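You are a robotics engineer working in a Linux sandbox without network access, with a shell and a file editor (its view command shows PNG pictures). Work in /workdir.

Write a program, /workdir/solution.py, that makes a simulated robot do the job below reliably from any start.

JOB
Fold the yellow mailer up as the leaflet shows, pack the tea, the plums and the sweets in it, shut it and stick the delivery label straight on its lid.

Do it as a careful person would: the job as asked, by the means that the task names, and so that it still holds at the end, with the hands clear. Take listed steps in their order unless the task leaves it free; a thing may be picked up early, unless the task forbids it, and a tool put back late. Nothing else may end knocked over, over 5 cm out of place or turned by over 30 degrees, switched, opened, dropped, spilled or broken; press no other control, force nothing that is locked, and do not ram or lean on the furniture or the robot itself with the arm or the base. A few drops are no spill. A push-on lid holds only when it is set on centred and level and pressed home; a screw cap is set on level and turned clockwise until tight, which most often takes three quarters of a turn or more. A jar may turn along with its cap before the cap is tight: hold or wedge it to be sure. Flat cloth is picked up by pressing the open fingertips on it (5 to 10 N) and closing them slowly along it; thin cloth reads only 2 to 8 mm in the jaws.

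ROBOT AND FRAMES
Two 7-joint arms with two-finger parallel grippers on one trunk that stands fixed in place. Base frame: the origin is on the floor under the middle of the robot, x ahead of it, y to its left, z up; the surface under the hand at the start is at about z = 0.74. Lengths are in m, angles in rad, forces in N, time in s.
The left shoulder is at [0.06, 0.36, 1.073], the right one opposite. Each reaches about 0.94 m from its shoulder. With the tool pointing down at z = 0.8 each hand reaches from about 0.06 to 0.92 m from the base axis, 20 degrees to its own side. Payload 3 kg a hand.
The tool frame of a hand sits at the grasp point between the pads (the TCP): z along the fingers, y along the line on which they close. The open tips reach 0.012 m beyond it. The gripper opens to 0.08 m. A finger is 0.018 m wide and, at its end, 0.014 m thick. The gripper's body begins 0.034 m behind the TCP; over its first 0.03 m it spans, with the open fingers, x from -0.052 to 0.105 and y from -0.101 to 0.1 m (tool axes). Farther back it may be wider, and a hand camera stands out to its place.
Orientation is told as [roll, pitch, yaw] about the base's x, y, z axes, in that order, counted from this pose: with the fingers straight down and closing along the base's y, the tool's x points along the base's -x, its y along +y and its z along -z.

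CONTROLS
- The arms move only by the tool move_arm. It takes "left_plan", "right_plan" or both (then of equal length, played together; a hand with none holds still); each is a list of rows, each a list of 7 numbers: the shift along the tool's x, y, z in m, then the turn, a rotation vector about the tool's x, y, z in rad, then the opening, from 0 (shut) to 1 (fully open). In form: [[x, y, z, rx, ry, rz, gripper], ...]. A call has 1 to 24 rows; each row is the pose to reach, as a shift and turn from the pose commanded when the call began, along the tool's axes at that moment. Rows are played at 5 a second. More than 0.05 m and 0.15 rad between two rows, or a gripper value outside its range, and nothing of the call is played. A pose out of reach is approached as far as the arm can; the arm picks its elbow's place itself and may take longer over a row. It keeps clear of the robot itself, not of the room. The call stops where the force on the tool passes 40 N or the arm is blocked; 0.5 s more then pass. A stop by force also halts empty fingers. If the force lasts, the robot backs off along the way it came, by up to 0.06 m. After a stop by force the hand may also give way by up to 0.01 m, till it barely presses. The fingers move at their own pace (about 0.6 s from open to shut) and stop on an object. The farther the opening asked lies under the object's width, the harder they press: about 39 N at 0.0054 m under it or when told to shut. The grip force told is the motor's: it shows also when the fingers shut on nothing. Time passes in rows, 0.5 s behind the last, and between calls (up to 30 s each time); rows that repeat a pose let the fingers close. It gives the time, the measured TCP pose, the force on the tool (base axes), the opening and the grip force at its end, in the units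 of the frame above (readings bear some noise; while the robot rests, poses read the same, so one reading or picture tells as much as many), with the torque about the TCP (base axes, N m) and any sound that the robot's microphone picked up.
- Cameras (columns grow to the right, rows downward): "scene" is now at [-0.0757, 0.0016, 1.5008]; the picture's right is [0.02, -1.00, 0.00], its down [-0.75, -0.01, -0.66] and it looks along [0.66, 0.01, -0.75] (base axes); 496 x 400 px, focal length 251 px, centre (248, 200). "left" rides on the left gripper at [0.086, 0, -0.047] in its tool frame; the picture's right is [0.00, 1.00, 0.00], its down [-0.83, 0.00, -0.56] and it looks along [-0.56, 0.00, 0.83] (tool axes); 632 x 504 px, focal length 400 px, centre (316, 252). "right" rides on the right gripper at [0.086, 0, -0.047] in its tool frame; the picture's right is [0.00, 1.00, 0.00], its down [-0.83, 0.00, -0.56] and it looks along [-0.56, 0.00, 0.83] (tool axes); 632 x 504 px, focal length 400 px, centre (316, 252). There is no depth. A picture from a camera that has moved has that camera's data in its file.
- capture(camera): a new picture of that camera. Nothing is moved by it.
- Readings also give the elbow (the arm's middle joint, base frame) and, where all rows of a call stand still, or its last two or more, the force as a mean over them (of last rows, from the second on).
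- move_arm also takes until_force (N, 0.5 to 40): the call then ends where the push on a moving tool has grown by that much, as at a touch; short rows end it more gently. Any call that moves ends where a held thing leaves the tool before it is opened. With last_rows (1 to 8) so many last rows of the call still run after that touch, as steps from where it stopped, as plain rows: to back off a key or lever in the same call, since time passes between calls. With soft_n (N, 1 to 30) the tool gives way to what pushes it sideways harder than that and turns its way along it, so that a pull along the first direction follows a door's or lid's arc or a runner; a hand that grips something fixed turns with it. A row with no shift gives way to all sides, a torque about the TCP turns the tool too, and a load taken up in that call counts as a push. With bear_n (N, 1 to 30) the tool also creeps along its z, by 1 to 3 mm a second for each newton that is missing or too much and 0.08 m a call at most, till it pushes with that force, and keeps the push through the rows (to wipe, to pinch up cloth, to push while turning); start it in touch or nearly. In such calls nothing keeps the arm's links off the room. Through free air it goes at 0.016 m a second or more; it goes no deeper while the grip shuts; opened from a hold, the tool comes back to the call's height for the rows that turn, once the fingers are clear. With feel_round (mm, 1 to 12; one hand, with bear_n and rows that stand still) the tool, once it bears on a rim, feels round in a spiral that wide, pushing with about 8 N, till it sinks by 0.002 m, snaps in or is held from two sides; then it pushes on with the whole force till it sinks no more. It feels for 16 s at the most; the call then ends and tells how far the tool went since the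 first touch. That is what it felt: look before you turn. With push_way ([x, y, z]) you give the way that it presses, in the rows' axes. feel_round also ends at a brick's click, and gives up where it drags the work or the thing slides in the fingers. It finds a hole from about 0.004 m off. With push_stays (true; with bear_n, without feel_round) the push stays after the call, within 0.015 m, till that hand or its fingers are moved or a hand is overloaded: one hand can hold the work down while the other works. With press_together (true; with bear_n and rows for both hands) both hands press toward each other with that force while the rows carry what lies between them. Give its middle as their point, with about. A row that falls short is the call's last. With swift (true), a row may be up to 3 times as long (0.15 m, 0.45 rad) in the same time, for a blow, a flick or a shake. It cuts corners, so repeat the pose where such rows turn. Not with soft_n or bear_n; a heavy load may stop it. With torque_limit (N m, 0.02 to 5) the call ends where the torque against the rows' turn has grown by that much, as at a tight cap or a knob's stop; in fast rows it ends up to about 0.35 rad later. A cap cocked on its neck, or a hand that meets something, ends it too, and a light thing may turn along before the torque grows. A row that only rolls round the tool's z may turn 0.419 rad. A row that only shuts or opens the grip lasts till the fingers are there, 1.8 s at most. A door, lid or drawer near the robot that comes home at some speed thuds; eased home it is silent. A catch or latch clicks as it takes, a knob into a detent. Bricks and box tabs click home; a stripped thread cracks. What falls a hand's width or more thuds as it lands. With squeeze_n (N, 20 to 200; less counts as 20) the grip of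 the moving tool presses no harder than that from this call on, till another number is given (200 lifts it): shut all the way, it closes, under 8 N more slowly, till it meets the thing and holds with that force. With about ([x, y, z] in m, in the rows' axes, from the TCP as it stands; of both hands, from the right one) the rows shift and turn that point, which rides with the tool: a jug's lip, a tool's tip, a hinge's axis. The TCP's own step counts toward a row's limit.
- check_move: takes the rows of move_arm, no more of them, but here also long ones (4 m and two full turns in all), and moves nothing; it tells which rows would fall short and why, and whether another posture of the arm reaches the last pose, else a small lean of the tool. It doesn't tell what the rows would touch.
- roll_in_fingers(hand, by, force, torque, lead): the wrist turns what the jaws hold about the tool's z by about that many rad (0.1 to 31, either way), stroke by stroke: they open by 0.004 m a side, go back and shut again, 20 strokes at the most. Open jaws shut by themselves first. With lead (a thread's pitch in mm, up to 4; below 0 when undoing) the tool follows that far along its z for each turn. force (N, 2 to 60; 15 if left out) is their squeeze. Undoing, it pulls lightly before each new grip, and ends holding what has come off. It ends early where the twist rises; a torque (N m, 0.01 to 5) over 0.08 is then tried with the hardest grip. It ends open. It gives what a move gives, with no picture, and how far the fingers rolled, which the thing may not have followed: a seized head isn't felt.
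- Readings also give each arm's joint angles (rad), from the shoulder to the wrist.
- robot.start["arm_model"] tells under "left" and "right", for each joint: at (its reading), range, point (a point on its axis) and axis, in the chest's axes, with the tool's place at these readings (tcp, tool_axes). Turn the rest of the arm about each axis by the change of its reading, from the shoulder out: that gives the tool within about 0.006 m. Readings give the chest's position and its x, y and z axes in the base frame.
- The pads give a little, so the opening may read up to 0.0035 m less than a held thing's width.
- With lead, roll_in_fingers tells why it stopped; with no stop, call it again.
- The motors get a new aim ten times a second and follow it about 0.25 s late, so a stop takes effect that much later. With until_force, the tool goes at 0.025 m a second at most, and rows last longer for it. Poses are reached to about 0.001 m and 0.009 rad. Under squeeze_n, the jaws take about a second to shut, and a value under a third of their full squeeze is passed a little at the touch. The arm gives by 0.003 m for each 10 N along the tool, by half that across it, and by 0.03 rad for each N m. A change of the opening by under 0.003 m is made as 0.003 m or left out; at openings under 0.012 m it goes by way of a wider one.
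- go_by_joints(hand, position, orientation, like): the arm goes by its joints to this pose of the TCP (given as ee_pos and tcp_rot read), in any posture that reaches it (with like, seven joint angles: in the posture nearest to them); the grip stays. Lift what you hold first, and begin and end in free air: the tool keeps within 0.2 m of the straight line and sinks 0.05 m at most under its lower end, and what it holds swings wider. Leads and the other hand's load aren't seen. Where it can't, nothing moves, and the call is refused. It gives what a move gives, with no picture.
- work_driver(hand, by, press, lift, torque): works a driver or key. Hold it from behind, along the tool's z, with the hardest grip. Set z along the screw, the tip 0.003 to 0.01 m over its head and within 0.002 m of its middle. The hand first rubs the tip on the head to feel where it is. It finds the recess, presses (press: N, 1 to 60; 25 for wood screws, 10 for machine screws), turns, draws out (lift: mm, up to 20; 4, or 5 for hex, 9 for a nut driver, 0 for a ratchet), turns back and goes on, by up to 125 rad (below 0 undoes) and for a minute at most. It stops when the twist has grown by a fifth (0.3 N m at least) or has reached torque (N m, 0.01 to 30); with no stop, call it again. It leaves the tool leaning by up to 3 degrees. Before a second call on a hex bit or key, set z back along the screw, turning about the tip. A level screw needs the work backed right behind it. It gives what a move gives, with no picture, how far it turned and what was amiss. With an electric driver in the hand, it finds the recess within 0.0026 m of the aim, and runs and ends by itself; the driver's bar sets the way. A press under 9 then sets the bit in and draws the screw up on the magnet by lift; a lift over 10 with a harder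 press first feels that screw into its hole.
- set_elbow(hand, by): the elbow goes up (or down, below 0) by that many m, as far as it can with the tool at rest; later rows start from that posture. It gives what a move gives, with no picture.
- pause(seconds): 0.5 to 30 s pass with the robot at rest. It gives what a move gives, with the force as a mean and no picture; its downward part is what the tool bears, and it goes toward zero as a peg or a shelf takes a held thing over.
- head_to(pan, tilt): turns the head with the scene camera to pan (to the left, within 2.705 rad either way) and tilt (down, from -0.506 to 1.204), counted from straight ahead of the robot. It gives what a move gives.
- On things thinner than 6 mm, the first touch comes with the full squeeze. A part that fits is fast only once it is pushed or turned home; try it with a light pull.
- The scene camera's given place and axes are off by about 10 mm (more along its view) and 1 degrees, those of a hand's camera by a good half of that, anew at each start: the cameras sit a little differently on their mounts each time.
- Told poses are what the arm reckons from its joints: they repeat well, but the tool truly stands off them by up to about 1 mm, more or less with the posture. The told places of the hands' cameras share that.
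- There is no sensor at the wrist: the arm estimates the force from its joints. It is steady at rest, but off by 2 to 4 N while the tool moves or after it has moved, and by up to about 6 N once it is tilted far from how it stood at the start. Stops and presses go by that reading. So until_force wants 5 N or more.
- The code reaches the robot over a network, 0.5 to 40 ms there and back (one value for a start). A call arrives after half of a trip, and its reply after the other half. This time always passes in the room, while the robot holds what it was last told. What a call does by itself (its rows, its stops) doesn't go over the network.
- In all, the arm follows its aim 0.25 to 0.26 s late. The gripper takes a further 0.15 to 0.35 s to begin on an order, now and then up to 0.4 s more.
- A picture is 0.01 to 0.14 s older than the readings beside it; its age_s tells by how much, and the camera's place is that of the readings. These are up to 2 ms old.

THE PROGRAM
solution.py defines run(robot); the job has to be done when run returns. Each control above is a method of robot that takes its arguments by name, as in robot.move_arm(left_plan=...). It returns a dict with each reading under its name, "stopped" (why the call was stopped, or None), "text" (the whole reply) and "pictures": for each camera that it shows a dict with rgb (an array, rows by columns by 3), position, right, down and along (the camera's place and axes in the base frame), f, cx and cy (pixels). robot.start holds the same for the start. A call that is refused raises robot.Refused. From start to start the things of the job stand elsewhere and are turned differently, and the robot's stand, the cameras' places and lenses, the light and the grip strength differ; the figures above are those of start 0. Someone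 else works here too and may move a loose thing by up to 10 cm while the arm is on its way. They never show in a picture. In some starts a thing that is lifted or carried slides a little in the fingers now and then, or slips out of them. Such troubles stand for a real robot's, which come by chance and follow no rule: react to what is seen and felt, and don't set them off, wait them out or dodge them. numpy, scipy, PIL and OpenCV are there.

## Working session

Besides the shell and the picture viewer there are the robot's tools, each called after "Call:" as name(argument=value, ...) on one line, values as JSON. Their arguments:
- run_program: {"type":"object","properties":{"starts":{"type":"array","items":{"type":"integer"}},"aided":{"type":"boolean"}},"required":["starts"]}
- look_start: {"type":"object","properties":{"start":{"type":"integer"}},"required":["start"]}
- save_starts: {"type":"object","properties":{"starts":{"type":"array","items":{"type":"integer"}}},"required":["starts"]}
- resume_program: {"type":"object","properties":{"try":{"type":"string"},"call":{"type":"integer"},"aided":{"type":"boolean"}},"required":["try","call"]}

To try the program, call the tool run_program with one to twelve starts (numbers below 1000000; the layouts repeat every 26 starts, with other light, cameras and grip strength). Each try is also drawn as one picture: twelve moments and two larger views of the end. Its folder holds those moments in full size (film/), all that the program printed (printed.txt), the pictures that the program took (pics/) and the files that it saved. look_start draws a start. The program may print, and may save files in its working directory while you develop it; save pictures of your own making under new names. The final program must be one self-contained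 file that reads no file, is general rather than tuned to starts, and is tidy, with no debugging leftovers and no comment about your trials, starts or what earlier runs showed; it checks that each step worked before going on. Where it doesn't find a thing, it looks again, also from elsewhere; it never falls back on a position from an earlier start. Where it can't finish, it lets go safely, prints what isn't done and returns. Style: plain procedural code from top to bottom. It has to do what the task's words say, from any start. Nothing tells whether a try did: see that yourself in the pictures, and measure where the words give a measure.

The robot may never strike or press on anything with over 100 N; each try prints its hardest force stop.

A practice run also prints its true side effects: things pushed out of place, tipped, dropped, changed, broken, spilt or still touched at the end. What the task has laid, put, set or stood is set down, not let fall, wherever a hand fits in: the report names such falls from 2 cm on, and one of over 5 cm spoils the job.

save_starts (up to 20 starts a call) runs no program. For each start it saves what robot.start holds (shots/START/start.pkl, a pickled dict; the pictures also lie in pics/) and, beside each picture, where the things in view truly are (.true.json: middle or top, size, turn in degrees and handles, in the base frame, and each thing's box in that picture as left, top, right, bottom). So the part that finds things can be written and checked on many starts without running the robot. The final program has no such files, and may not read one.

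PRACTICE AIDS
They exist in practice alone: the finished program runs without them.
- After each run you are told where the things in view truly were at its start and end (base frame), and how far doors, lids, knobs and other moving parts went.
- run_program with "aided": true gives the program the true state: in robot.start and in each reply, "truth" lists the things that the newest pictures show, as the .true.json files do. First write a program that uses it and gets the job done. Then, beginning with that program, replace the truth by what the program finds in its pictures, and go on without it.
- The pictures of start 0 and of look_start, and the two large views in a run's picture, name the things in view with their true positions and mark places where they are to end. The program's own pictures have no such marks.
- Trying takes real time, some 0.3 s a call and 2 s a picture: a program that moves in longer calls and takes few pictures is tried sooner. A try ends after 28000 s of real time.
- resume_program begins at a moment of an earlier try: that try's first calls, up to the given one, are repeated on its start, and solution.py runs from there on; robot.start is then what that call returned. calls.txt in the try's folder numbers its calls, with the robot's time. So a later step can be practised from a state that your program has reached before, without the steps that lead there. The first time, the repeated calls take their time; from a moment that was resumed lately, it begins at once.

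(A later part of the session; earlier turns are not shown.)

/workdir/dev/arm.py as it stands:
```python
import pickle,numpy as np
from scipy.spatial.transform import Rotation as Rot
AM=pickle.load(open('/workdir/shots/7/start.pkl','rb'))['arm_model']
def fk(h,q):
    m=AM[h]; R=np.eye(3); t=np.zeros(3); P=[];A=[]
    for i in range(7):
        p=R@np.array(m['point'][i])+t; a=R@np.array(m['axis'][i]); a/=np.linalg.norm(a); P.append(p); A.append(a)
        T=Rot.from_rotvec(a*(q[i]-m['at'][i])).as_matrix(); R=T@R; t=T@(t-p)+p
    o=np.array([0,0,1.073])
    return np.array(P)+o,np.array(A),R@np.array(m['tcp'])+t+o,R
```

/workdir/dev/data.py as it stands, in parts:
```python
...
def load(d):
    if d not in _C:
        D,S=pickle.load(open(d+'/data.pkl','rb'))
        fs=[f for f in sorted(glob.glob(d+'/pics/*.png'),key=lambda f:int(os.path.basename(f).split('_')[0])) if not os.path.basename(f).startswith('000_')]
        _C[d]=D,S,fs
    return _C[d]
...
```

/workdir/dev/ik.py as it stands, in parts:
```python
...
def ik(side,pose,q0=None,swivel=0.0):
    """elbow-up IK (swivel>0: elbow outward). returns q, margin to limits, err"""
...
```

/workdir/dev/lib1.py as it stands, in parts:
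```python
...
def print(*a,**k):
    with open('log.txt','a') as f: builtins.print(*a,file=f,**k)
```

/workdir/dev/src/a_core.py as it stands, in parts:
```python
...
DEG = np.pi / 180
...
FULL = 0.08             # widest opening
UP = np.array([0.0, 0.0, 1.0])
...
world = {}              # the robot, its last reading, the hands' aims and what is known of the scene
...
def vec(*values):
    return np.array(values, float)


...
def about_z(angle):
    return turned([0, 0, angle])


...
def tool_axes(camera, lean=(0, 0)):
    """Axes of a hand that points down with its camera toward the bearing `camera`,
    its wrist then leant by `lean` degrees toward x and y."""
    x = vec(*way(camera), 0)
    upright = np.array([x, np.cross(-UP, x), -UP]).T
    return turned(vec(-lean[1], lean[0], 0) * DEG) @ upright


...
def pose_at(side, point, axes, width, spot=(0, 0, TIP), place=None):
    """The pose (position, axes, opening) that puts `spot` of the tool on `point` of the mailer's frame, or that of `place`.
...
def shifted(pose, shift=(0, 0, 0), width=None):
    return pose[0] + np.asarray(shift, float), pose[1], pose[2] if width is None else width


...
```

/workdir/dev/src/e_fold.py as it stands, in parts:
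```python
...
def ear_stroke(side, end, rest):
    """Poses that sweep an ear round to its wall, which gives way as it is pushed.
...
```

```bash
cd /workdir && cat dev/src/d1_look.py
```

```text
# ---------------------------------------------------------------- looking

def view_pose(side, tip=(0.24, -0.05, 0.25), camera=0, lean=(8, 0), place=None):
    """A pose beside the mailer, clear of its lid, from which the hand's camera sees it."""
    x, y, yaw = world['mailer'] if place is None else place
    square = -90 * DEG + np.clip(wrap(yaw + 90 * DEG), -0.4, 0.4)
    return pose_at(side, tip, tool_axes(camera, lean), FULL, place=vec(np.clip(x, 0.47, world['edge'] + 0.28), y, square))


def park(side, place=None):
    """Takes a hand up and out to its view pose."""
    if world['doing'][side] == 'parked':
        return
    if world['doing'][side] != 'moving':
        draw_back(side)
    position, axes, width = aim(side)
    clear = position + UP * max(0, TABLE + 0.13 - position[2])
    beside = view_pose(side, (0.2 - 0.07 * axes[2, 2], -0.05, 0.2), place=place)[0]
    move_both({side: [(clear, axes, width), (beside, axes, FULL)]})
    swing(side, view_pose(side, place=place))
    world['doing'][side] = 'parked'


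def park_both():
    for side in sorted(HAND, key=lambda side: world['doing'][side] != 'moving'):
        park(side)


def parked_views():
    return [take_view('scene')] + [take_view(HAND[side]) for side in HAND if world['doing'][side] == 'parked']


def look(*panels):
    """Measures where the mailer stands and how far the named panels are folded."""
    views = parked_views()
    guess = {**world['folds'], **values_of(world['mailer'])}
    values, fit = measure_mailer(views, guess, panels, 1)
    if fit < 0.7:
        values, fit = max((values, fit), measure_mailer(views, guess, panels, 4), key=lambda result: result[1])
    values = dev_look(views, panels, values, fit)
    check(fit > 0.45, 'the mailer could not be made out')
    world['mailer'] = place_of(values)
    world['folds'].update({name: values[name] for name in panels})


def measure_mailer(views, guess, panels, stride):
    """Returns the place and angles that fit the views best, and the share of the outline that fits."""
    colours = [colour_map(view, 'mailer') for view in views]
    score = area_score(views, colours, mailer_solids, in_base((0, 0, 0)))
    if stride > 1:
        guess = climb(score, guess, {'x': 0.008 * stride, 'y': 0.008 * stride, 'yaw': 3 * stride})[0]
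    for name in panels * stride:
        guess = max(({**guess, name: angle} for angle in range(0, 37 if name == 'rock' else 131, 6)), key=score)
    guess = climb(score, guess, {'x': 0.008, 'y': 0.008, 'yaw': 3, **dict.fromkeys(panels, 6)})[0]
    spread = {'x': 0.01, 'y': 0.01, 'yaw': 3, **{name: 3 for name, angle in world['folds'].items() if angle > 5}, **dict.fromkeys(panels, 8)}
    values, counts = fit_outline(views, colours, mailer_solids, guess, spread)
    seams = [(view, seam_map(view)) for view in views if view['camera'] != 'scene']
    for name in panels:
        if name[0] in ('front ear', 'back ear', 'wing', 'inner') and seams:
            values = max(({**values, name: angle} for angle in range(0, 131, 2)), key=lambda trial: score(trial) + 80 * on_seam(seams, trial, name))
    return values, counts[:, 1].sum() / max(counts[:, 0].sum(), 1)


def on_seam(seams, values, name):
    """How well the cut edge of a flap lies on a line in the pictures."""
    outline = np.array(PANELS[name][3])
    edge = np.array([(*(a + (b - a) * part), HALF_CARD) for a, b in zip(outline, outline[1:])
                     for part in np.arange(0, 1, 0.002 / np.linalg.norm(b - a))])
    axes, shift = panel_places(values)[name]
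    points = placed(edge @ axes.T + shift, place_of(values))
    return np.mean([sample(seam, project(view, points)[0][None]).mean() for view, seam in seams])


def find_table_edge(view):
    """The x at which the grey of the table top begins."""
    xs = np.arange(0.1, 0.7, 0.002)
    colour = np.percentile(from_above(view, view['saturation'], xs, np.arange(-0.45, 0.45, 0.01)), 30, axis=1)
    step = 10 + np.argmax([colour[i - 8:i].mean() - colour[i:i + 8].mean() - colour[i:i + 60].mean() for i in range(10, 220)])
    part = colour[step - 5:step + 7]
    top = part.argmax()
    return np.interp(-(part[top] + part[-1]) / 2, -np.minimum.accumulate(part[top:]), xs[step - 5 + top:step + 7])


def find_blank(view):
    """Searches the scene picture for the flat blank."""
    colour = colour_map(view, 'mailer')
    spots = blobs(opened((colour > 0.5) & view['table'], 3), 300)
    check(spots, 'the mailer was not seen')
    middle = on_plane(view, spots[0]).mean(0)
    score = area_score([view], [colour], mailer_solids, middle)
    trials = [values_of(vec(*middle[:2] - 0.06 * way(yaw + 90), yaw * DEG)) for yaw in range(0, 360, 15)]
    trials = [climb(score, trial, {'x': 0.02, 'y': 0.02, 'yaw': 6}) for trial in sorted(trials, key=score)[-4:]]
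    return max(trials, key=lambda trial: trial[1])[0]


def map_table(view):
    """Finds the bare parts of the table top, the foot of the leaflet and roughly the label on its feeder."""
    xs, ys = np.arange(0, 0.7, 0.005) + world['edge'], np.arange(-0.75, 0.75, 0.005)
    x, y = np.meshgrid(xs, ys, indexing='ij')
    value, saturation, hidden = (from_above(view, view[name], xs, ys) for name in ('value', 'saturation', 'hidden'))
    grey, light = (saturation < 0.25) & (hidden < 0.5), np.log(value + 0.01)
    terms = np.dstack([np.ones_like(x), x, y, x * y, y * y])
    bare = grey & (x < xs[84]) & (abs(y) < 0.55) & (abs(light) < 0.5)
    for limit in (0.25, 0.15, 0.1, 0.07):
        excess = light - terms @ np.linalg.lstsq(terms[bare], light[bare], rcond=None)[0]
        bare &= abs(excess) < limit

    def points_of(cells):
        return np.c_[xs[cells[:, 1].astype(int)], ys[cells[:, 0].astype(int)]]

    roomy = cv2.erode((grey & (abs(excess) < 0.25)).astype(np.uint8), np.ones((21, 21)), borderValue=0) > 0
    world['bare'] = np.c_[x[roomy], y[roomy]][::7]
    leaflet = blobs(opened(grey & (excess > 0.15) & (x > xs[70]) & (abs(y) < 0.5), 2), 200)
    feeder = blobs(opened((excess < -0.45) & (saturation < 0.5) & (hidden < 0.5) & (abs(y) < 0.68) & (x > xs[6]) & (x < xs[124]), 5), 150)
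    check(leaflet and feeder, 'the leaflet or the label feeder was not seen')
    foot = points_of(leaflet[0])
    world['leaflet'] = np.array([(foot[foot[:, 1] == column, 0].min(), column) for column in np.unique(foot[:, 1])])
    middle = points_of(feeder[0]).mean(0)
    world['label'] = vec(*on_plane(view, project(view, vec(*middle, TABLE))[0], FEEDER[2] * 0.7)[:2] - vec(0.02, 0), -90 * DEG)


def survey():
    """Finds the table and the things on it, and learns from views of the flat blank how the cameras sit on their mounts."""
    note_reply(world['robot'].head_to(pan=0.0, tilt=0.85))
    move_both({side: [(vec(0.45, -0.3 * side, TABLE + 0.42), tool_axes(-90 * side), FULL)] for side in HAND})
    world['edge'] = find_table_edge(take_view('scene'))
    views = [take_view(camera) for camera in CAMERAS]
    guess = find_blank(views[0])
    world['mailer'] = place_of(guess)
    for stand in [((0.19, -0.10, 0.27), -80, (22, -5)), ((0.2, 0.02, 0.21), 35, (10, 0)), ()]:
        stop = move_both({side: [view_pose(side, *stand)] for side in HAND})
        check(not stop, stop)
        views += [take_view(HAND[side]) for side in HAND]
    world['doing'] = dict.fromkeys(HAND, 'parked')
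    colours = [colour_map(view, 'mailer') for view in views]
    guess = climb(area_score(views[1:], colours[1:], mailer_solids, in_base((0, 0, 0))), guess, {'x': 0.01, 'y': 0.01, 'yaw': 2})[0]
    spread = {'x': 0.02, 'y': 0.02, 'yaw': 3, **{(camera, i): 0.015 for camera in CAMERAS for i in range(6)}}
    values, counts = fit_outline(views, colours, mailer_solids, guess, spread, (0.025, 0.02, 0.012, 0.007, 0.004, 0.003, 0.003))
    log('survey', counts.tolist(), [np.round([values[c, i] * 1000 for i in range(6)], 1) for c in CAMERAS])
    check((counts[:, 1] > 0.6 * counts[:, 0]).all(), 'the views of the blank do not agree')
    for camera in CAMERAS:
        world['mounts'][camera] += [values[camera, i] for i in range(6)]
    world['mailer'], world['edge'] = place_of(values), find_table_edge(views[0])
    map_table(views[0])
    for name in CARTONS:
        world['cartons'][name] = find_carton(name, views[:1])
        if world['cartons'][name] is None:
            seek_carton(name)
    find_label()
    park_both()
    dev_survey()


def find_carton(name, views, low=0.0):
    """The place of a carton whose underside is `low` over the table, by the view in which it shows largest."""
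    def solids(values):
        return [placed(block(CARTONS[name], low), place_of(values))]

    found = []
    for view in views:
        patches = cv2.morphologyEx((colour_map(view, name) > 0.55).astype(np.uint8), cv2.MORPH_CLOSE, np.ones((3, 3)))
        for pixels in blobs(opened(patches & ~view['hidden'], 2 if view['camera'] == 'scene' else 7), 25):
            hull = cv2.convexHull(pixels.astype(np.int32))
            outline = on_plane(view, hull[:, 0].astype(float), low + 0.015)[:, :2].astype(np.float32)
            (x, y), size, _ = cv2.minAreaRect(outline)
            if 0.02 < min(size) < 0.09 and 0.045 < max(size) < 0.125 and 0 < x - world['edge'] < 0.6 and abs(y) < 0.66:
                found.append((len(pixels), view, hull, x, y))
    if not found:
        return None
    _, view, hull, x, y = max(found, key=lambda entry: entry[0])
    colour = cv2.fillConvexPoly(np.zeros_like(view['value']), hull, 1)
    score = area_score([{**view, 'table': True}], [colour], solids, vec(x, y, TABLE))
    guess = max(({'x': x, 'y': y, 'yaw': yaw} for yaw in range(0, 180, 10)), key=score)
    guess = climb(score, guess, {'x': 0.004, 'y': 0.004, 'yaw': 5})[0]
    return place_of(fit_outline([view], [cv2.blur(colour, (3, 3))], solids, guess, {'x': 0.005, 'y': 0.005, 'yaw': 8})[0])


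def label_solids(height):
    return lambda values: [placed(block(LABEL, height), place_of(values))]


def find_label():
    """The right hand looks at the label on its feeder; the label's y points from its free end toward the feeder."""
    for _ in range(3):
        x, y, _ = world['label']
        move(1, (vec(x - 0.03, y, TABLE + 0.22), tool_axes(180), FULL))
        view = take_view('right')
        ground = on_plane(view, pixel_grid(view), FEEDER[2])[..., :2]
        near = (np.linalg.norm(ground - (x, y), axis=2) < 0.13) & ~view['hidden']
        dark = blobs(opened(near & (view['value'] < 0.65) & (view['saturation'] < 0.5), 7), 3000)
        if not dark:
            continue
        feeder = cv2.fillConvexPoly(np.zeros_like(view['value']), cv2.convexHull(np.vstack(dark).astype(np.int32)), 1) > 0
        white = np.percentile(view['value'][feeder], 93)
        colour = np.clip((view['value'] / white - 0.6) / 0.4, 0, 1).astype(np.float32)
        paper = cv2.morphologyEx(((colour > 0.55) & feeder).astype(np.uint8), cv2.MORPH_CLOSE, np.ones((11, 11)))
        for pixels in blobs(opened(paper, 25), 3000)[:1]:
            middle, size, angle = cv2.minAreaRect(on_plane(view, pixels, FEEDER[2])[:, :2].astype(np.float32))
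            yaw = angle + 90 * (size[0] > size[1])
            yaw += 180 * ((on_plane(view, np.vstack(dark), FEEDER[2])[:, :2].mean(0) - middle) @ way(yaw + 90) < 0)
            values, counts = fit_outline([view], [colour], label_solids(FEEDER[2]), {'x': middle[0], 'y': middle[1], 'yaw': wrap(yaw, 360)},
                                         {'x': 0.005, 'y': 0.005, 'yaw': 5}, (0.004, 0.003, 0.002))
            world['label'] = place_of(values)
            log('label', world['label'], size, counts.tolist(), white)
            if counts[0, 1] > max(30, 0.8 * counts[0, 0]) and np.linalg.norm(world['label'][:2] - (x, y)) < 0.05:
                return
    raise Failed('the label was not seen')
```

```bash
cd /workdir && grep -h "ear rest" runs/07[25]_*/log.txt | grep -oE "[LR][fb]e=[0-9]+" | sort | uniq -c | tr '\n' ' '; echo; grep -nE "TEXT|FAILED|STOP|plan|DONE|ear " runs/075_start49/log.txt | cut -c1-330 | head -30; echo;  grep -nE "TEXT|FAILED|STOP|plan|DONE" runs/075_start44/log.txt | cut -c1-330 | head -30; cat dev/ik.py; cat /tmp/u5.py
```

```text
      3 Lbe=81       5 Lbe=82       1 Lbe=83       1 Lbe=86       7 Lfe=82       2 Lfe=83       1 Lfe=84       3 Rbe=81       4 Rbe=82       1 Rbe=83       4 Rfe=81       3 Rfe=82       1 Rfe=83 
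8:t22 c19 DONE finding the things
9:plan 4.03 1 -1 [  0.438   0.12  -90.   ] [  0.469   0.12  -90.   ] [   0.529    0.14  -114.   ]
10:t22 c19 DONE choosing where to work
20:t126 c74 DONE creasing the back wall
29:t197 c110 DONE raising the front wall
37:t270 c147 DONE raising the back wall
39:t289 c159 ear 30: M[1,0,-0]t0 Lbe=28 | l[-1,-1,0]w75.0 r[6,-5,25]w79.6 
40:t291 c160 ear 90: M[-0,-0,-0]t0 back=78 Lbe=89 | l[-2,0,0]w40.1 r[5,-4,25]w79.6 
41:t293 c161 ear over: M[-0,-0,-0]t0 back=62 Lbe=161 | l[-1,-1,-2]w40.1 r[5,-4,25]w79.8 
42:t298 c162 ear rest: M[-0,-0,-0]t0 Lbe=82 | l[1,0,-3]w50.2 r[5,-4,25]w79.8 
43:t304 c165 ear 30: M[0,1,-0]t0 Lfe=28 | l[-3,-3,-2]w40.1 r[5,-3,25]w79.8 
44:t306 c166 ear 90: M[-0,-0,1]t0 Lfe=91 | l[-2,2,0]w16.6 r[4,-2,24]w79.8 
45:t308 c167 ear over: M[-0,-0,1]t1 front=62 Lfe=161 | l[-2,2,-1]w11.5 r[5,-2,24]w79.8 
46:t312 c168 ear rest: M[-0,-0,1]t0 Lfe=82 | l[0,0,-2]w25.4 r[5,-2,25]w79.8 
48:t315 c172 DONE folding the ears in
50:t335 c184 ear 30: M[-0,0,-0]t0 Rbe=29 back=86 | l[2,-7,24]w80.0 r[2,0,-1]w75.2 
51:   STOP 185 stopped in row 8 (right hand): the arm was blocked (forearm on something outside); the commanded pose is now t
52:   FAILED fold_ears (1,) stopped in row 8 (right hand): the arm was blocked (forearm on something outside); the commanded pose is now the measured one
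54:   TEXT 188 right hand out of reach, approached as far as the arm can: row 2 (row 2: joint 5, 6 at its end (1 is at the shoulder); short by 0.01 m and 0.0 rad)
57:t364 c204 ear 30: M[0,-0,1]t0 | l[4,-7,26]w79.8 r[2,0,-1]w74.5 
58:t366 c205 ear 90: M[0,-0,1]t0 Rbe=90 back=67 | l[4,-7,25]w79.8 r[1,0,0]w39.9 
59:   TEXT 206 right hand out of reach, approached as far as the arm can: row 1 (row 1: joint 5, 6 at its end (1 is at the shoulder); short by 0.009 m and 0.122 rad)
60:   FAILED fold_ears (1,) the right hand fell short
62:   TEXT 209 right hand out of reach, approached as far as the arm can: row 1 (row 1: joint 5, 6 at its end (1 is at the shoulder); short by 0.031 m and 0.017 rad)
65:t392 c225 ear 30: M[-0,1,1]t0 | l[2,-8,26]w80.0 r[1,0,-1]w74.8 
66:t395 c226 ear 90: M[-0,1,1]t0 Rbe=89 back=62 | l[2,-8,24]w80.0 r[0,0,0]w40.1 
67:   TEXT 227 right hand out of reach, approached as far as the arm can: row 1 (row 1: joint 5, 6 at its end (1 is at the shoulder); short by 0.009 m and 0.105 rad)
68:   FAILED fold_ears (1,) the right hand fell short
70:   TEXT 230 right hand out of reach, approached as far as the arm can: row 1 (row 1: joint 5, 6 at its end (1 is at the shoulder); short by 0.031 m and 0.017 rad)
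73:t423 c246 ear 30: M[0,0,1]t0 | l[3,-9,26]w80.0 r[2,0,0]w75.0 

9:t25 c21 DONE finding the things
10:plan 8.76 -1 -1 [  0.338  -0.    -90.   ] [  0.48   0.12 -96.  ] [   0.525    0.1   -108.   ]
11:t25 c21 DONE choosing where to work
25:t174 c99 DONE creasing the back wall
31:   STOP 118 stopped in row 1 (right hand): the force on the tool passed its limit at 53 N (the readings are from after the
32:   FAILED raise_front_wall () stopped in row 1 (right hand): the force on the tool passed its limit at 53 N (the readings are from after the stop); the commanded pose is now the measured one
39:t284 c153 DONE raising the front wall
47:t343 c183 DONE raising the back wall
57:t376 c199 DONE folding the ears in
61:   TEXT 213 right hand out of reach, approached as far as the arm can: row 1 (row 1: joint 5, 6 at its end (1 is at the shoulder); short by 0.005 m and 0.07 rad)
62:   FAILED fold_ears (1,) the right hand fell short
64:   TEXT 215 right hand out of reach, approached as far as the arm can: row 3 (row 3: joint 5, 6 at its end (1 is at the shoulder); short by 0.011 m and 0.017 rad)
65:   TEXT 216 right hand out of reach, approached as far as the arm can: row 1 (row 1: joint 5, 6 at its end (1 is at the shoulder); short by 0.023 m and 0.0 rad)
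70:   TEXT 234 right hand out of reach, approached as far as the arm can: row 1 (row 1: joint 5, 6 at its end (1 is at the shoulder); short by 0.006 m and 0.07 rad)
71:   FAILED fold_ears (1,) the right hand fell short
73:   TEXT 236 right hand out of reach, approached as far as the arm can: row 3 (row 3: joint 5, 6 at its end (1 is at the shoulder); short by 0.011 m and 0.017 rad)
74:   TEXT 237 right hand out of reach, approached as far as the arm can: row 1 (row 1: joint 5, 6 at its end (1 is at the shoulder); short by 0.023 m and 0.0 rad)
79:   TEXT 255 right hand out of reach, approached as far as the arm can: row 1 (row 1: joint 5, 6 at its end (1 is at the shoulder); short by 0.006 m and 0.07 rad)
80:   FAILED fold_ears (1,) the right hand fell short
82:   TEXT 257 right hand out of reach, approached as far as the arm can: row 3 (row 3: joint 5, 6 at its end (1 is at the shoulder); short by 0.011 m and 0.017 rad)
83:   TEXT 258 right hand out of reach, approached as far as the arm can: row 1 (row 1: joint 5, 6 at its end (1 is at the shoulder); short by 0.023 m and 0.0 rad)
85:   FAILED fold_ears (1,) it found no way there; nothing moved
87:   TEXT 261 right hand out of reach, approached as far as the arm can: row 3 (row 3: joint 5, 6 at its end (1 is at the shoulder); short by 0.011 m and 0.017 rad)
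88:   TEXT 262 right hand out of reach, approached as far as the arm can: row 1 (row 1: joint 5, 6 at its end (1 is at the shoulder); short by 0.028 m and 0.0 rad)
93:   TEXT 280 right hand out of reach, approached as far as the arm can: row 1 (row 1: joint 5, 6 at its end (1 is at the shoulder); short by 0.005 m and 0.052 rad)
94:   FAILED fold_ears (1,) the right hand fell short
96:   TEXT 282 right hand out of reach, approached as far as the arm can: row 3 (row 3: joint 5, 6 at its end (1 is at the shoulder); short by 0.011 m and 0.017 rad)
97:   TEXT 283 right hand out of reach, approached as far as the arm can: row 1 (row 1: joint 5, 6 at its end (1 is at the shoulder); short by 0.024 m and 0.0 rad)
import numpy as np
from scipy.optimize import least_squares
from scipy.spatial.transform import Rotation as Rot
import sys; sys.path.insert(0,'/workdir/dev')
from arm import fk, AM
def ik(side,pose,q0=None,swivel=0.0):
    """elbow-up IK (swivel>0: elbow outward). returns q, margin to limits, err"""
    h='right' if side>0 else 'left'; m=AM[h]; T0=np.array(m['tool_axes']).T; rg=np.array(m['range'])
    def f(q):
        P,A,t,R=fk(h,q); S,E,W=P[1],P[3],P[5]
        n=np.cross([0,0,1],W-S); n/=np.linalg.norm(n)
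        return np.r_[(t-pose[0])*5,Rot.from_matrix(R@T0@pose[1].T).as_rotvec(),0.05*((E-S)@n+side*swivel)]
    best=None
    for j7 in ([0,-1.8,1.8] if q0 is None else [None]):
        q=np.array([side*0.7,-0.2,0,2.3,0,1.0,j7]) if q0 is None else q0
        r=least_squares(f,np.clip(q,rg[:,0]+1e-3,rg[:,1]-1e-3),bounds=(rg[:,0],rg[:,1]),max_nfev=40)
        if best is None or r.cost<best.cost-1e-9: best=r
        if best.cost<1e-8: break
    q=best.x; mg=np.minimum(q-rg[:,0],rg[:,1]-q)
    return q,mg,np.linalg.norm(best.fun[:6]),fk(h,q)[0]
import sys,json; sys.path.insert(0,'/workdir/dev')
from ik import ik
exec(open('/workdir/dev/data.py').read())
L=json.load(open('/workdir/dev/layouts.json'))
for k,l in L.items():
    place=vec(*l['label'][:2],l['label'][2]*DEG); out=[]
    for lean in (25,35,45,55):
        p=label_pose(place,-0.026,0.075,0.03,lean); res=[]
        for sw in (0,0.12,0.22,-0.12):
            q,mg,err,P_=ik(1,p,None,sw); res.append((mg.min()-err*10,int(mg.argmin())+1,sw))
        out.append('%d: %5.2f/J%d best %5.2f/J%d@%5.2f'%(lean,*res[0][:2],*max(res)))
    print('%2s'%k,l['label'],' | '.join(out),flush=True)
```

```bash
cd /workdir && cat dev/data.py | head -30; cat > /tmp/v1.py <<'E'
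import sys,json; sys.path.insert(0,'/workdir/dev')
from ik import ik
exec(open('/workdir/dev/data.py').read())
for name,place in [('49 BAD',(0.529,0.14,-114)),('44 BAD',(0.525,0.10,-108)),('48',(0.555,0.2,-108)),('29',(0.555,0.18,-108)),('27',(0.482,-0.02,-90)),('x',(0.54,0.1,-96)),('x',(0.54,0.1,-102)),('x',(0.54,0.0,-90)),('x',(0.54,0.2,-90)),('x',(0.54,0.0,-108))]:
    world['mailer']=vec(place[0],place[1],place[2]*DEG)
    st=ear_stroke(1,1,72); q=None; out=[]
    out0=about_z(world['mailer'][2]) @ vec(0.06,0,0)
    for p in [pose_at(1,(0.22,0.06,0.12),tool_axes(0,(30,0)),FULL),shifted(st[0][0],out0+UP*0.06)]+[s[0] for s in st[::2]]:
        q,mg,err,P_=ik(1,p,q,0); out.append('%.2f/%.2f'%(q[4],q[5]))
    print(name,place,' '.join(out))
E
python3 /tmp/v1.py; cat runs/075_start49/calls.txt | sed -n 178,190p | cut -c1-250
```

```text
# offline access to recorded runs: exec this file; load(dir) -> DATA; views_of(dir, rec)
import glob,pickle,json,time,sys,os,numpy as np
from PIL import Image
for f in sorted(glob.glob('/workdir/dev/src/*.py')): exec(compile(open(f).read(),f,'exec'))
log=lambda *a: None
_C={}
def load(d):
    if d not in _C:
        D,S=pickle.load(open(d+'/data.pkl','rb'))
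        fs=[f for f in sorted(glob.glob(d+'/pics/*.png'),key=lambda f:int(os.path.basename(f).split('_')[0])) if not os.path.basename(f).startswith('000_')]
        _C[d]=D,S,fs
    return _C[d]
def picture_of(f):
    j=json.load(open(f[:-4]+'.json')); j['rgb']=np.array(Image.open(f).convert('RGB')); return j
def set_world(rec):
    world.clear(); world.update(copy.deepcopy(rec['world'])); world.setdefault('greys',{})
def view_of(d,i,cam=None,reading_=None):
    D,S,fs=load(d)
    cam=cam or S[i]['camera']; assert cam in fs[i],(cam,fs[i])
    world['reading']=reading_ or S[i]['reading']
    pic=picture_of(fs[i])
    class R:
        def capture(s,camera): return {'pictures':{camera:pic}}
    world['robot']=R()
    v=take_view(cam); v['rgb']=pic['rgb']; v['file']=fs[i]; return v
def views_of(d,rec):
    set_world(rec); return [view_of(d,i) for i in rec['shots']]
def true_values(rec):
    T=rec['true']; t=T['yellow mailer']
    true={k:T[k]['now'] for k in rec['world']['folds'] if k in T and 'now' in T[k]}
49 BAD (0.529, 0.14, -114) 1.46/0.26 2.16/0.24 2.28/0.23 2.09/0.27 2.06/0.23 2.00/0.20 1.46/0.13 0.72/0.19 0.17/0.34 -0.18/0.48 -0.26/0.56
44 BAD (0.525, 0.1, -108) 1.30/0.37 1.90/0.35 2.06/0.33 1.90/0.36 1.89/0.33 1.86/0.30 1.46/0.21 0.69/0.16 0.18/0.30 -0.17/0.41 -0.28/0.48
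48 (0.555, 0.2, -108) 1.21/0.32 1.83/0.25 1.90/0.22 1.74/0.28 1.70/0.25 1.62/0.23 1.08/0.20 0.45/0.30 0.04/0.48 -0.13/0.62 -0.21/0.70
29 (0.555, 0.18, -108) 1.22/0.33 1.83/0.27 1.92/0.24 1.76/0.30 1.73/0.27 1.66/0.25 1.14/0.21 0.63/0.31 0.17/0.46 -0.14/0.58 -0.22/0.66
27 (0.482, -0.02, -90) 0.91/0.68 1.33/0.64 1.56/0.57 1.41/0.59 1.44/0.57 1.45/0.54 1.29/0.41 0.98/0.26 0.56/0.23 0.08/0.21 -0.34/0.24
x (0.54, 0.1, -96) 1.01/0.55 1.49/0.49 1.64/0.44 1.50/0.48 1.50/0.46 1.48/0.43 1.18/0.35 0.65/0.29 0.19/0.37 -0.11/0.43 -0.23/0.48
x (0.54, 0.1, -102) 1.13/0.47 1.66/0.42 1.81/0.38 1.67/0.42 1.66/0.39 1.63/0.37 1.29/0.28 0.69/0.24 0.15/0.34 -0.14/0.43 -0.25/0.49
x (0.54, 0.0, -90) 0.86/0.71 1.25/0.65 1.43/0.58 1.29/0.61 1.31/0.59 1.31/0.56 1.12/0.45 0.77/0.32 0.39/0.32 -0.05/0.32 -0.24/0.34
x (0.54, 0.2, -90) 0.91/0.59 1.35/0.49 1.45/0.44 1.33/0.49 1.32/0.47 1.28/0.45 0.95/0.40 0.46/0.40 0.13/0.52 -0.08/0.60 -0.18/0.66
x (0.54, 0.0, -108) 1.18/0.48 1.71/0.46 1.92/0.43 1.77/0.46 1.78/0.42 1.77/0.40 1.50/0.28 0.93/0.18 0.42/0.25 -0.16/0.30 -0.32/0.37
178 326.4 s move_arm
179 328.6 s move_arm
180 328.6 s capture
181 328.6 s capture
182 330.4 s move_arm
183 332.6 s move_arm
184 335.2 s move_arm
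185 337.3 s move_arm
186 337.3 s capture
187 339.2 s move_arm
188 340.1 s move_arm
189 344.0 s go_by_joints
190 345.1 s move_arm
```

```bash
cd /workdir && cat > /tmp/v2.py <<'E'
import pickle,numpy as np,sys
np.set_printoptions(precision=2,suppress=True,linewidth=200)
for d,rng in [('runs/075_start49',(170,232)),('runs/075_start44',(195,236))]:
    D,S=pickle.load(open(d+'/data.pkl','rb'))
    last=None
    for s in S:
        if rng[0]<=s['call']<=rng[1] and s['camera']=='scene':
            r=s['reading']; print(d[-2:],s['call'],np.array(r['right_joint angles']),np.array(r['right_elbow']),np.array(r['right_ee_pos']),'L',np.array(r['left_joint angles']),np.array(r['left_elbow']))
E
python3 /tmp/v2.py; ls runs/075_start49/pics | grep scene | tr '\n' ' ' | cut -c1-600; python3 -c "
import json;L=json.load(open('/workdir/dev/layouts.json'));print(L['23']);print(L['18'])"
```

```text
49 171 [ 0.32  0.58  0.3   2.44 -0.13 -0.12 -0.48] [ 0.28 -0.26  1.29] [ 0.45 -0.03  0.76] L [ 1.71 -1.45 -1.33  2.12 -1.21  1.66 -1.24] [0.18 0.66 1.13]
49 180 [ 0.01 -0.35  0.72  2.58  0.44  0.75 -0.76] [ 0.01 -0.31  1.39] [ 0.39 -0.06  1.  ] L [ 1.95 -1.46 -1.91  2.01 -1.29  1.11 -1.3 ] [0.25 0.62 1.08]
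49 186 [ 0.35  0.91  0.56  1.53  2.51 -0.53 -2.12] [ 0.32 -0.22  1.21] [0.51 0.05 0.79] L [ 1.95 -1.45 -1.91  2.01 -1.29  1.11 -1.3 ] [0.25 0.62 1.08]
49 193 [ 0.   -0.36  0.73  2.58  0.45  0.75 -0.77] [ 0.01 -0.31  1.39] [ 0.39 -0.06  1.  ] L [ 1.71 -1.45 -1.33  2.12 -1.21  1.66 -1.24] [0.18 0.66 1.13]
49 200 [ 0.   -0.36  0.73  2.58  0.45  0.75 -0.77] [ 0.01 -0.31  1.39] [ 0.39 -0.06  1.  ] L [ 1.95 -1.46 -1.91  2.01 -1.29  1.11 -1.3 ] [0.25 0.63 1.08]
49 207 [ 0.54  0.93  0.3   1.41  2.87 -0.57 -2.3 ] [ 0.31 -0.19  1.2 ] [0.51 0.06 0.78] L [ 1.95 -1.46 -1.91  2.01 -1.29  1.11 -1.3 ] [0.25 0.62 1.08]
49 214 [ 0.03 -0.35  0.7   2.58  0.42  0.74 -0.76] [ 0.01 -0.31  1.39] [ 0.39 -0.06  1.  ] L [ 1.72 -1.45 -1.33  2.11 -1.2   1.66 -1.24] [0.18 0.66 1.13]
49 221 [ 0.03 -0.35  0.7   2.58  0.42  0.74 -0.76] [ 0.01 -0.31  1.39] [ 0.39 -0.06  1.  ] L [ 1.95 -1.46 -1.91  2.01 -1.29  1.11 -1.3 ] [0.25 0.62 1.08]
49 228 [ 0.52  0.93  0.34  1.42  2.8  -0.57 -2.24] [ 0.31 -0.19  1.2 ] [0.5  0.06 0.78] L [ 1.95 -1.46 -1.91  2.01 -1.29  1.11 -1.3 ] [0.25 0.62 1.08]
44 198 [ 0.12  0.58  0.47  2.47  0.34 -0.09 -1.12] [ 0.29 -0.3   1.3 ] [ 0.47 -0.07  0.76] L [ 1.69 -1.43 -1.32  2.23 -1.18  1.61 -1.06] [0.18 0.66 1.14]
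44 207 [ 0.08 -0.4   0.54  2.65  0.42  0.77 -0.97] [-0.   -0.32  1.39] [ 0.4  -0.11  1.  ] L [ 1.96 -1.43 -1.93  2.1  -1.33  1.03 -1.1 ] [0.25 0.62 1.09]
44 214 [ 0.43  0.9   0.35  1.49  2.85 -0.57 -2.41] [ 0.32 -0.21  1.21] [0.51 0.02 0.78] L [ 1.96 -1.43 -1.93  2.1  -1.33  1.03 -1.1 ] [0.25 0.62 1.09]
44 221 [ 0.07 -0.4   0.55  2.65  0.43  0.78 -0.98] [-0.   -0.32  1.39] [ 0.4  -0.12  1.  ] L [ 1.68 -1.44 -1.32  2.24 -1.18  1.61 -1.05] [0.18 0.66 1.14]
44 228 [ 0.07 -0.4   0.55  2.65  0.43  0.77 -0.98] [-0.   -0.32  1.39] [ 0.4  -0.12  1.  ] L [ 1.96 -1.43 -1.93  2.1  -1.33  1.03 -1.11] [0.25 0.62 1.09]
44 235 [ 0.44  0.9   0.34  1.49  2.86 -0.58 -2.42] [ 0.32 -0.21  1.21] [0.51 0.02 0.78] L [ 1.96 -1.43 -1.93  2.1  -1.33  1.03 -1.11] [0.25 0.62 1.09]
000_scene.json 000_scene.png 003_scene.json 003_scene.png 004_scene.json 004_scene.png 051_scene.json 051_scene.png 063_scene.json 063_scene.png 089_scene.json 089_scene.png 097_scene.json 097_scene.png 111_scene.json 111_scene.png 121_scene.json 121_scene.png 132_scene.json 132_scene.png 153_scene.json 153_scene.png 162_scene.json 162_scene.png 173_scene.json 173_scene.png 182_scene.json 182_scene.png 200_scene.json 200_scene.png 209_scene.json 209_scene.png 215_scene.json 215_scene.png 222_scene.json 222_scene.png 229_scene.json 229_scene.png 236_scene.json 236_scene.png 243_scene.json 243_s
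{'edge': 0.33499999999999996, 'm': [0.539, 0.122, -74.0], 'tea': [0.6, 0.364, 102.0], 'plums': [0.543, 0.462, 142.0], 'sweets': [0.755, 0.51, -38.0], 'label': [0.69, -0.156, -58.0], 'feeder': None, 'leaf': None}
{'edge': 0.235, 'm': [0.451, -0.092, -7.0], 'tea': [0.604, 0.25, -108.0], 'plums': [0.384, 0.438, -92.0], 'sweets': [0.307, 0.25, -113.0], 'label': [0.57, -0.345, -116.0], 'feeder': [0.608, -0.364, -116.0], 'leaf': [0.8300113258834189, 0.10250000000000076, -92.9219543586925]}
```

```bash
cd /workdir && cat dev/arm.py; cat dev/mock.py
```

```text
import pickle,numpy as np
from scipy.spatial.transform import Rotation as Rot
AM=pickle.load(open('/workdir/shots/7/start.pkl','rb'))['arm_model']
def fk(h,q):
    m=AM[h]; R=np.eye(3); t=np.zeros(3); P=[];A=[]
    for i in range(7):
        p=R@np.array(m['point'][i])+t; a=R@np.array(m['axis'][i]); a/=np.linalg.norm(a); P.append(p); A.append(a)
        T=Rot.from_rotvec(a*(q[i]-m['at'][i])).as_matrix(); R=T@R; t=T@(t-p)+p
    o=np.array([0,0,1.073])
    return np.array(P)+o,np.array(A),R@np.array(m['tcp'])+t+o,R
# kinematic mock: catches exceptions, records poses; python3 dev/mock.py LAYOUT...
import glob,pickle,json,time,sys,os,numpy as np
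os.makedirs('/tmp/mock',exist_ok=True); os.chdir('/tmp/mock')
for f in sorted(glob.glob('/workdir/dev/src/*.py')): exec(compile(open(f).read(),f,'exec'))
L=json.load(open('/workdir/dev/layouts.json'))
import inspect
log=lambda *a: VERB and print(*a)
record=lambda *a,**k: None
VERB=int(os.environ.get('V',0))
S={}; POSES=[]
class Mock:
    class Refused(Exception): pass
    def __init__(s,n):
        s.start=pickle.load(open(f'/workdir/shots/{n}/start.pkl','rb')); s.r={k:v for k,v in s.start.items() if k not in('pictures','truth')}
        world['reading']=s.r; s.pose={side:measured(side) for side in HAND}; s.t=0; s.held=0
    def reply(s,**k):
        for side,(p,R,w) in s.pose.items():
            h=HAND[side]; s.r[h+'_ee_pos']=list(p); s.r[h+'_tcp_rot']=list(Rotation.from_matrix(R@TOOL_DOWN).as_euler('xyz')); s.r[h+'_opening']=max(w,S['held'] if side<0 and S['held'] else 0.0027)
            s.r[h+'_elbow']=[0.1,-0.36*side,1.39]
        return {**s.r,'t':s.t,'stopped':None,'text':'',**k}
    def rec(s,fast,kind='row'):
        st=[f.function for f in inspect.stack(0) if f.filename.startswith('/workdir/dev/src') and f.function not in('g','move','move_both','attempt','run','feel','set_width','<dictcomp>')]
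        for q in fast: POSES.append(dict(q,stack=st,mailer=S['m'].copy(),folds=dict(S['folds']),kind=kind))
    def move_arm(s,**k):
        st=dict(s.pose); plans={side:k[h+'_plan'] for side,h in HAND.items() if h+'_plan' in k}; out=[]
        n=len(next(iter(plans.values()))); assert 1<=n<=24
        for i in range(n):
            for side,pl in plans.items():
                r=np.array(pl[i]); p=(st[side][0]+st[side][1]@r[:3],st[side][1]@turned(r[3:6]),r[6]*FULL); o=s.pose[side]
                assert np.linalg.norm(p[0]-o[0])<=0.05 and np.linalg.norm(turn_of(p[1]@o[1].T))<=0.15
                s.pose[side]=p
            out.append(dict(pose=dict(s.pose),moving=list(plans)))
        s.rec(out); s.t+=n*0.2+0.5
        seat='seat_tabs' in POSES[-1]['stack']
        touch='until_force' in k and not {'spread_cartons','pick_carton'}&set(POSES[-1]['stack'])
        return s.reply(stopped='touch' if touch else None,heard='click' if seat else '')
    def go_by_joints(s,hand,position,orientation,like):
        side=1 if hand=='right' else -1; s.pose[side]=(np.array(position),Rotation.from_euler('xyz',orientation).as_matrix()@TOOL_DOWN,s.pose[side][2]); s.t+=3
        s.rec([dict(pose=dict(s.pose),moving=[side])],'joints'); return s.reply()
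    def pause(s,seconds): s.t+=seconds; return s.reply()
    def head_to(s,**k): return s.reply()
    def check_move(s,**k): return {'text':'every row is in reach'}
    def capture(s,camera):
        S['pics']+=1
        pic=dict(s.start['pictures'][camera])
        if camera!='scene':
            p,R,_=s.pose[1 if camera=='right' else -1]
            pic.update(position=p+R@[0.086,0,-0.047],right=R@[0,1,0],down=R@unit([-0.83,0,-0.56]),along=R@unit([-0.56,0,0.83]))
        v={'camera':camera,'position':np.array(pic['position']),'f':pic['f'],'axes':np.array([pic['right'],pic['down'],pic['along']]).T,'centre':vec(pic['cx'],pic['cy'])-0.5,'value':np.zeros(pic['rgb'].shape[:2])}
        keep=world['mounts']; world['mounts']={camera:np.zeros(6)}
        g=on_plane(v,pixel_grid(v)); im=np.zeros(pic['rgb'].shape,np.uint8); im[:]=(110,85,20); l=S['l']
        im[(g[...,0]>l['edge'])&(g[...,0]<l['edge']+0.8)&(abs(g[...,1])<0.73)]=120
        lf=l['leaf'] or [l['edge']+0.62,l['m'][1]*0.7,-90]; lab=vec(*l['label'][:2],l['label'][2]*DEG)
        things=[([placed([(x,y,z) for x in(-.21,.21) for y,z in((-0.04,0),(0.04,0.265))],vec(*lf[:2],lf[2]*DEG))],(190,190,190)),([placed(block(FEEDER,0,FEEDER_BEHIND),lab)],(35,37,42)),
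                ([placed(block(LABEL,0.075),lab)],(200,200,200)),(mailer_solids({**S['folds'],**values_of(S['m'])}),(170,125,15))]
        things+=[([placed(block(CARTONS[n]),S['c'][n])],c) for n,c in(('tea',(10,90,55)),('plums',(90,20,80)),('sweets',(190,90,30)))]
        for so,c in things: im[painted(v,so)]=c
        world['mounts']=keep
        return s.reply(pictures={camera:{**pic,'rgb':im}})
def after(name,fn):
    f=globals()[name]
    def wrapped(*a,**k):
        r=f(*a,**k); fn(*a); return r
    globals()[name]=wrapped
def before(name,fn):
    f=globals()[name]
    def wrapped(*a,**k):
        fn(*a); return f(*a,**k)
    globals()[name]=wrapped
F=lambda **k: S['folds'].update(k)
before('drag_mailer',lambda g:(S.update(m=g.copy()),S.update(drags=S['drags']+1)))
after('lift_front_edge',lambda side,x,c,*a: F(back=20) if c>0 else F(front=74))
before('look',lambda *p:S.update(m=world['mailer'].copy()) if inspect.stack(0)[2].function in('slide_mailer',) or inspect.stack(0)[3].function=='slide_mailer' else None)
after('sweep_wing',lambda *a:F(back=72))
is_packed=lambda n:True
after('fold_ear',lambda side,end,r:S['folds'].update({(('back ear' if end>0 else 'front ear'),side):82,'back':63,'front':63}))
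after('raise_side_wall',lambda side,f:S['folds'].update({('outer',side):38,('inner',side):46,'front':max(72,S['folds']['front'])}))
after('roll_side_wall',lambda side:S['folds'].update(dict.fromkeys(['front','back',('outer',side),('inner',side),('top',side),('front ear',side),('back ear',side)],89)))
after('take_label',lambda:None)
is_on_feeder=lambda:False
label_on_lid=lambda:(vec(0.02,0,0),0)
before('pick_carton',lambda n:S.update(held=CARTONS[n][0]))
after('set_aside',lambda n,*a:(S['c'].update({n:world['cartons'][n]}),S.update(held=0,aside=S['aside']+[n])))
def packed(*p):
    if np.linalg.norm(in_mailer(p[-1][0])[:2])<0.06:
        n=[k for k in CARTONS if abs(BERTHS[k]-in_mailer(p[-1][0])[0])<0.002][0]; S['c'][n]=vec(*in_base((BERTHS[n],0,0))[:2],S['m'][2]); S['held']=0
after('carry',packed)
before('look',lambda *p:[S['folds'].update({k:92}) for k in p if k[0]=='wing'])
after('press_lid_home',lambda s:F(lid=91,tuck=90))
def dev_look(views,panels,values,fit):
    true={**S['folds'],**values_of(S['m'])}
    log('look',panels,round(fit,2),{nm(k):round(values[k]-true[k],3) for k in true if abs(values[k]-true[k])>(0.001 if k in('x','y') else 2)})
    return {**values,**true}
def mock(n,last=None):
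    l=L[str(n)]; POSES.clear(); P['last']=last
    S.update(l=l,m=vec(*l['m'][:2],l['m'][2]*DEG),folds=dict.fromkeys([*PANELS,'rock'],0.0),c={k:vec(*l[k][:2],l[k][2]*DEG) for k in CARTONS},held=0,pics=0,drags=0,aside=[])
    r=Mock(n); t0=time.time(); CALLS[0]=0; run(r)
    print(n,'t=%.0f calls=%d pics=%d drags=%d'%(r.t,CALLS[0],S['pics'],S['drags']),S['aside'],'hand',world['edge hand'],world['wing hand'],'E',np.round(world['edge place'][:2],2),'G',np.round(world['wing place']/[1,1,DEG],2),'W',np.round(world['work place']/[1,1,DEG],2),'%.0fs'%(time.time()-t0))
    pickle.dump(POSES,open(f'/tmp/mock/poses{n}.pkl','wb'))
if __name__=='__main__':
    for a in sys.argv[1:]: mock(int(a),os.environ.get('LAST'))
```

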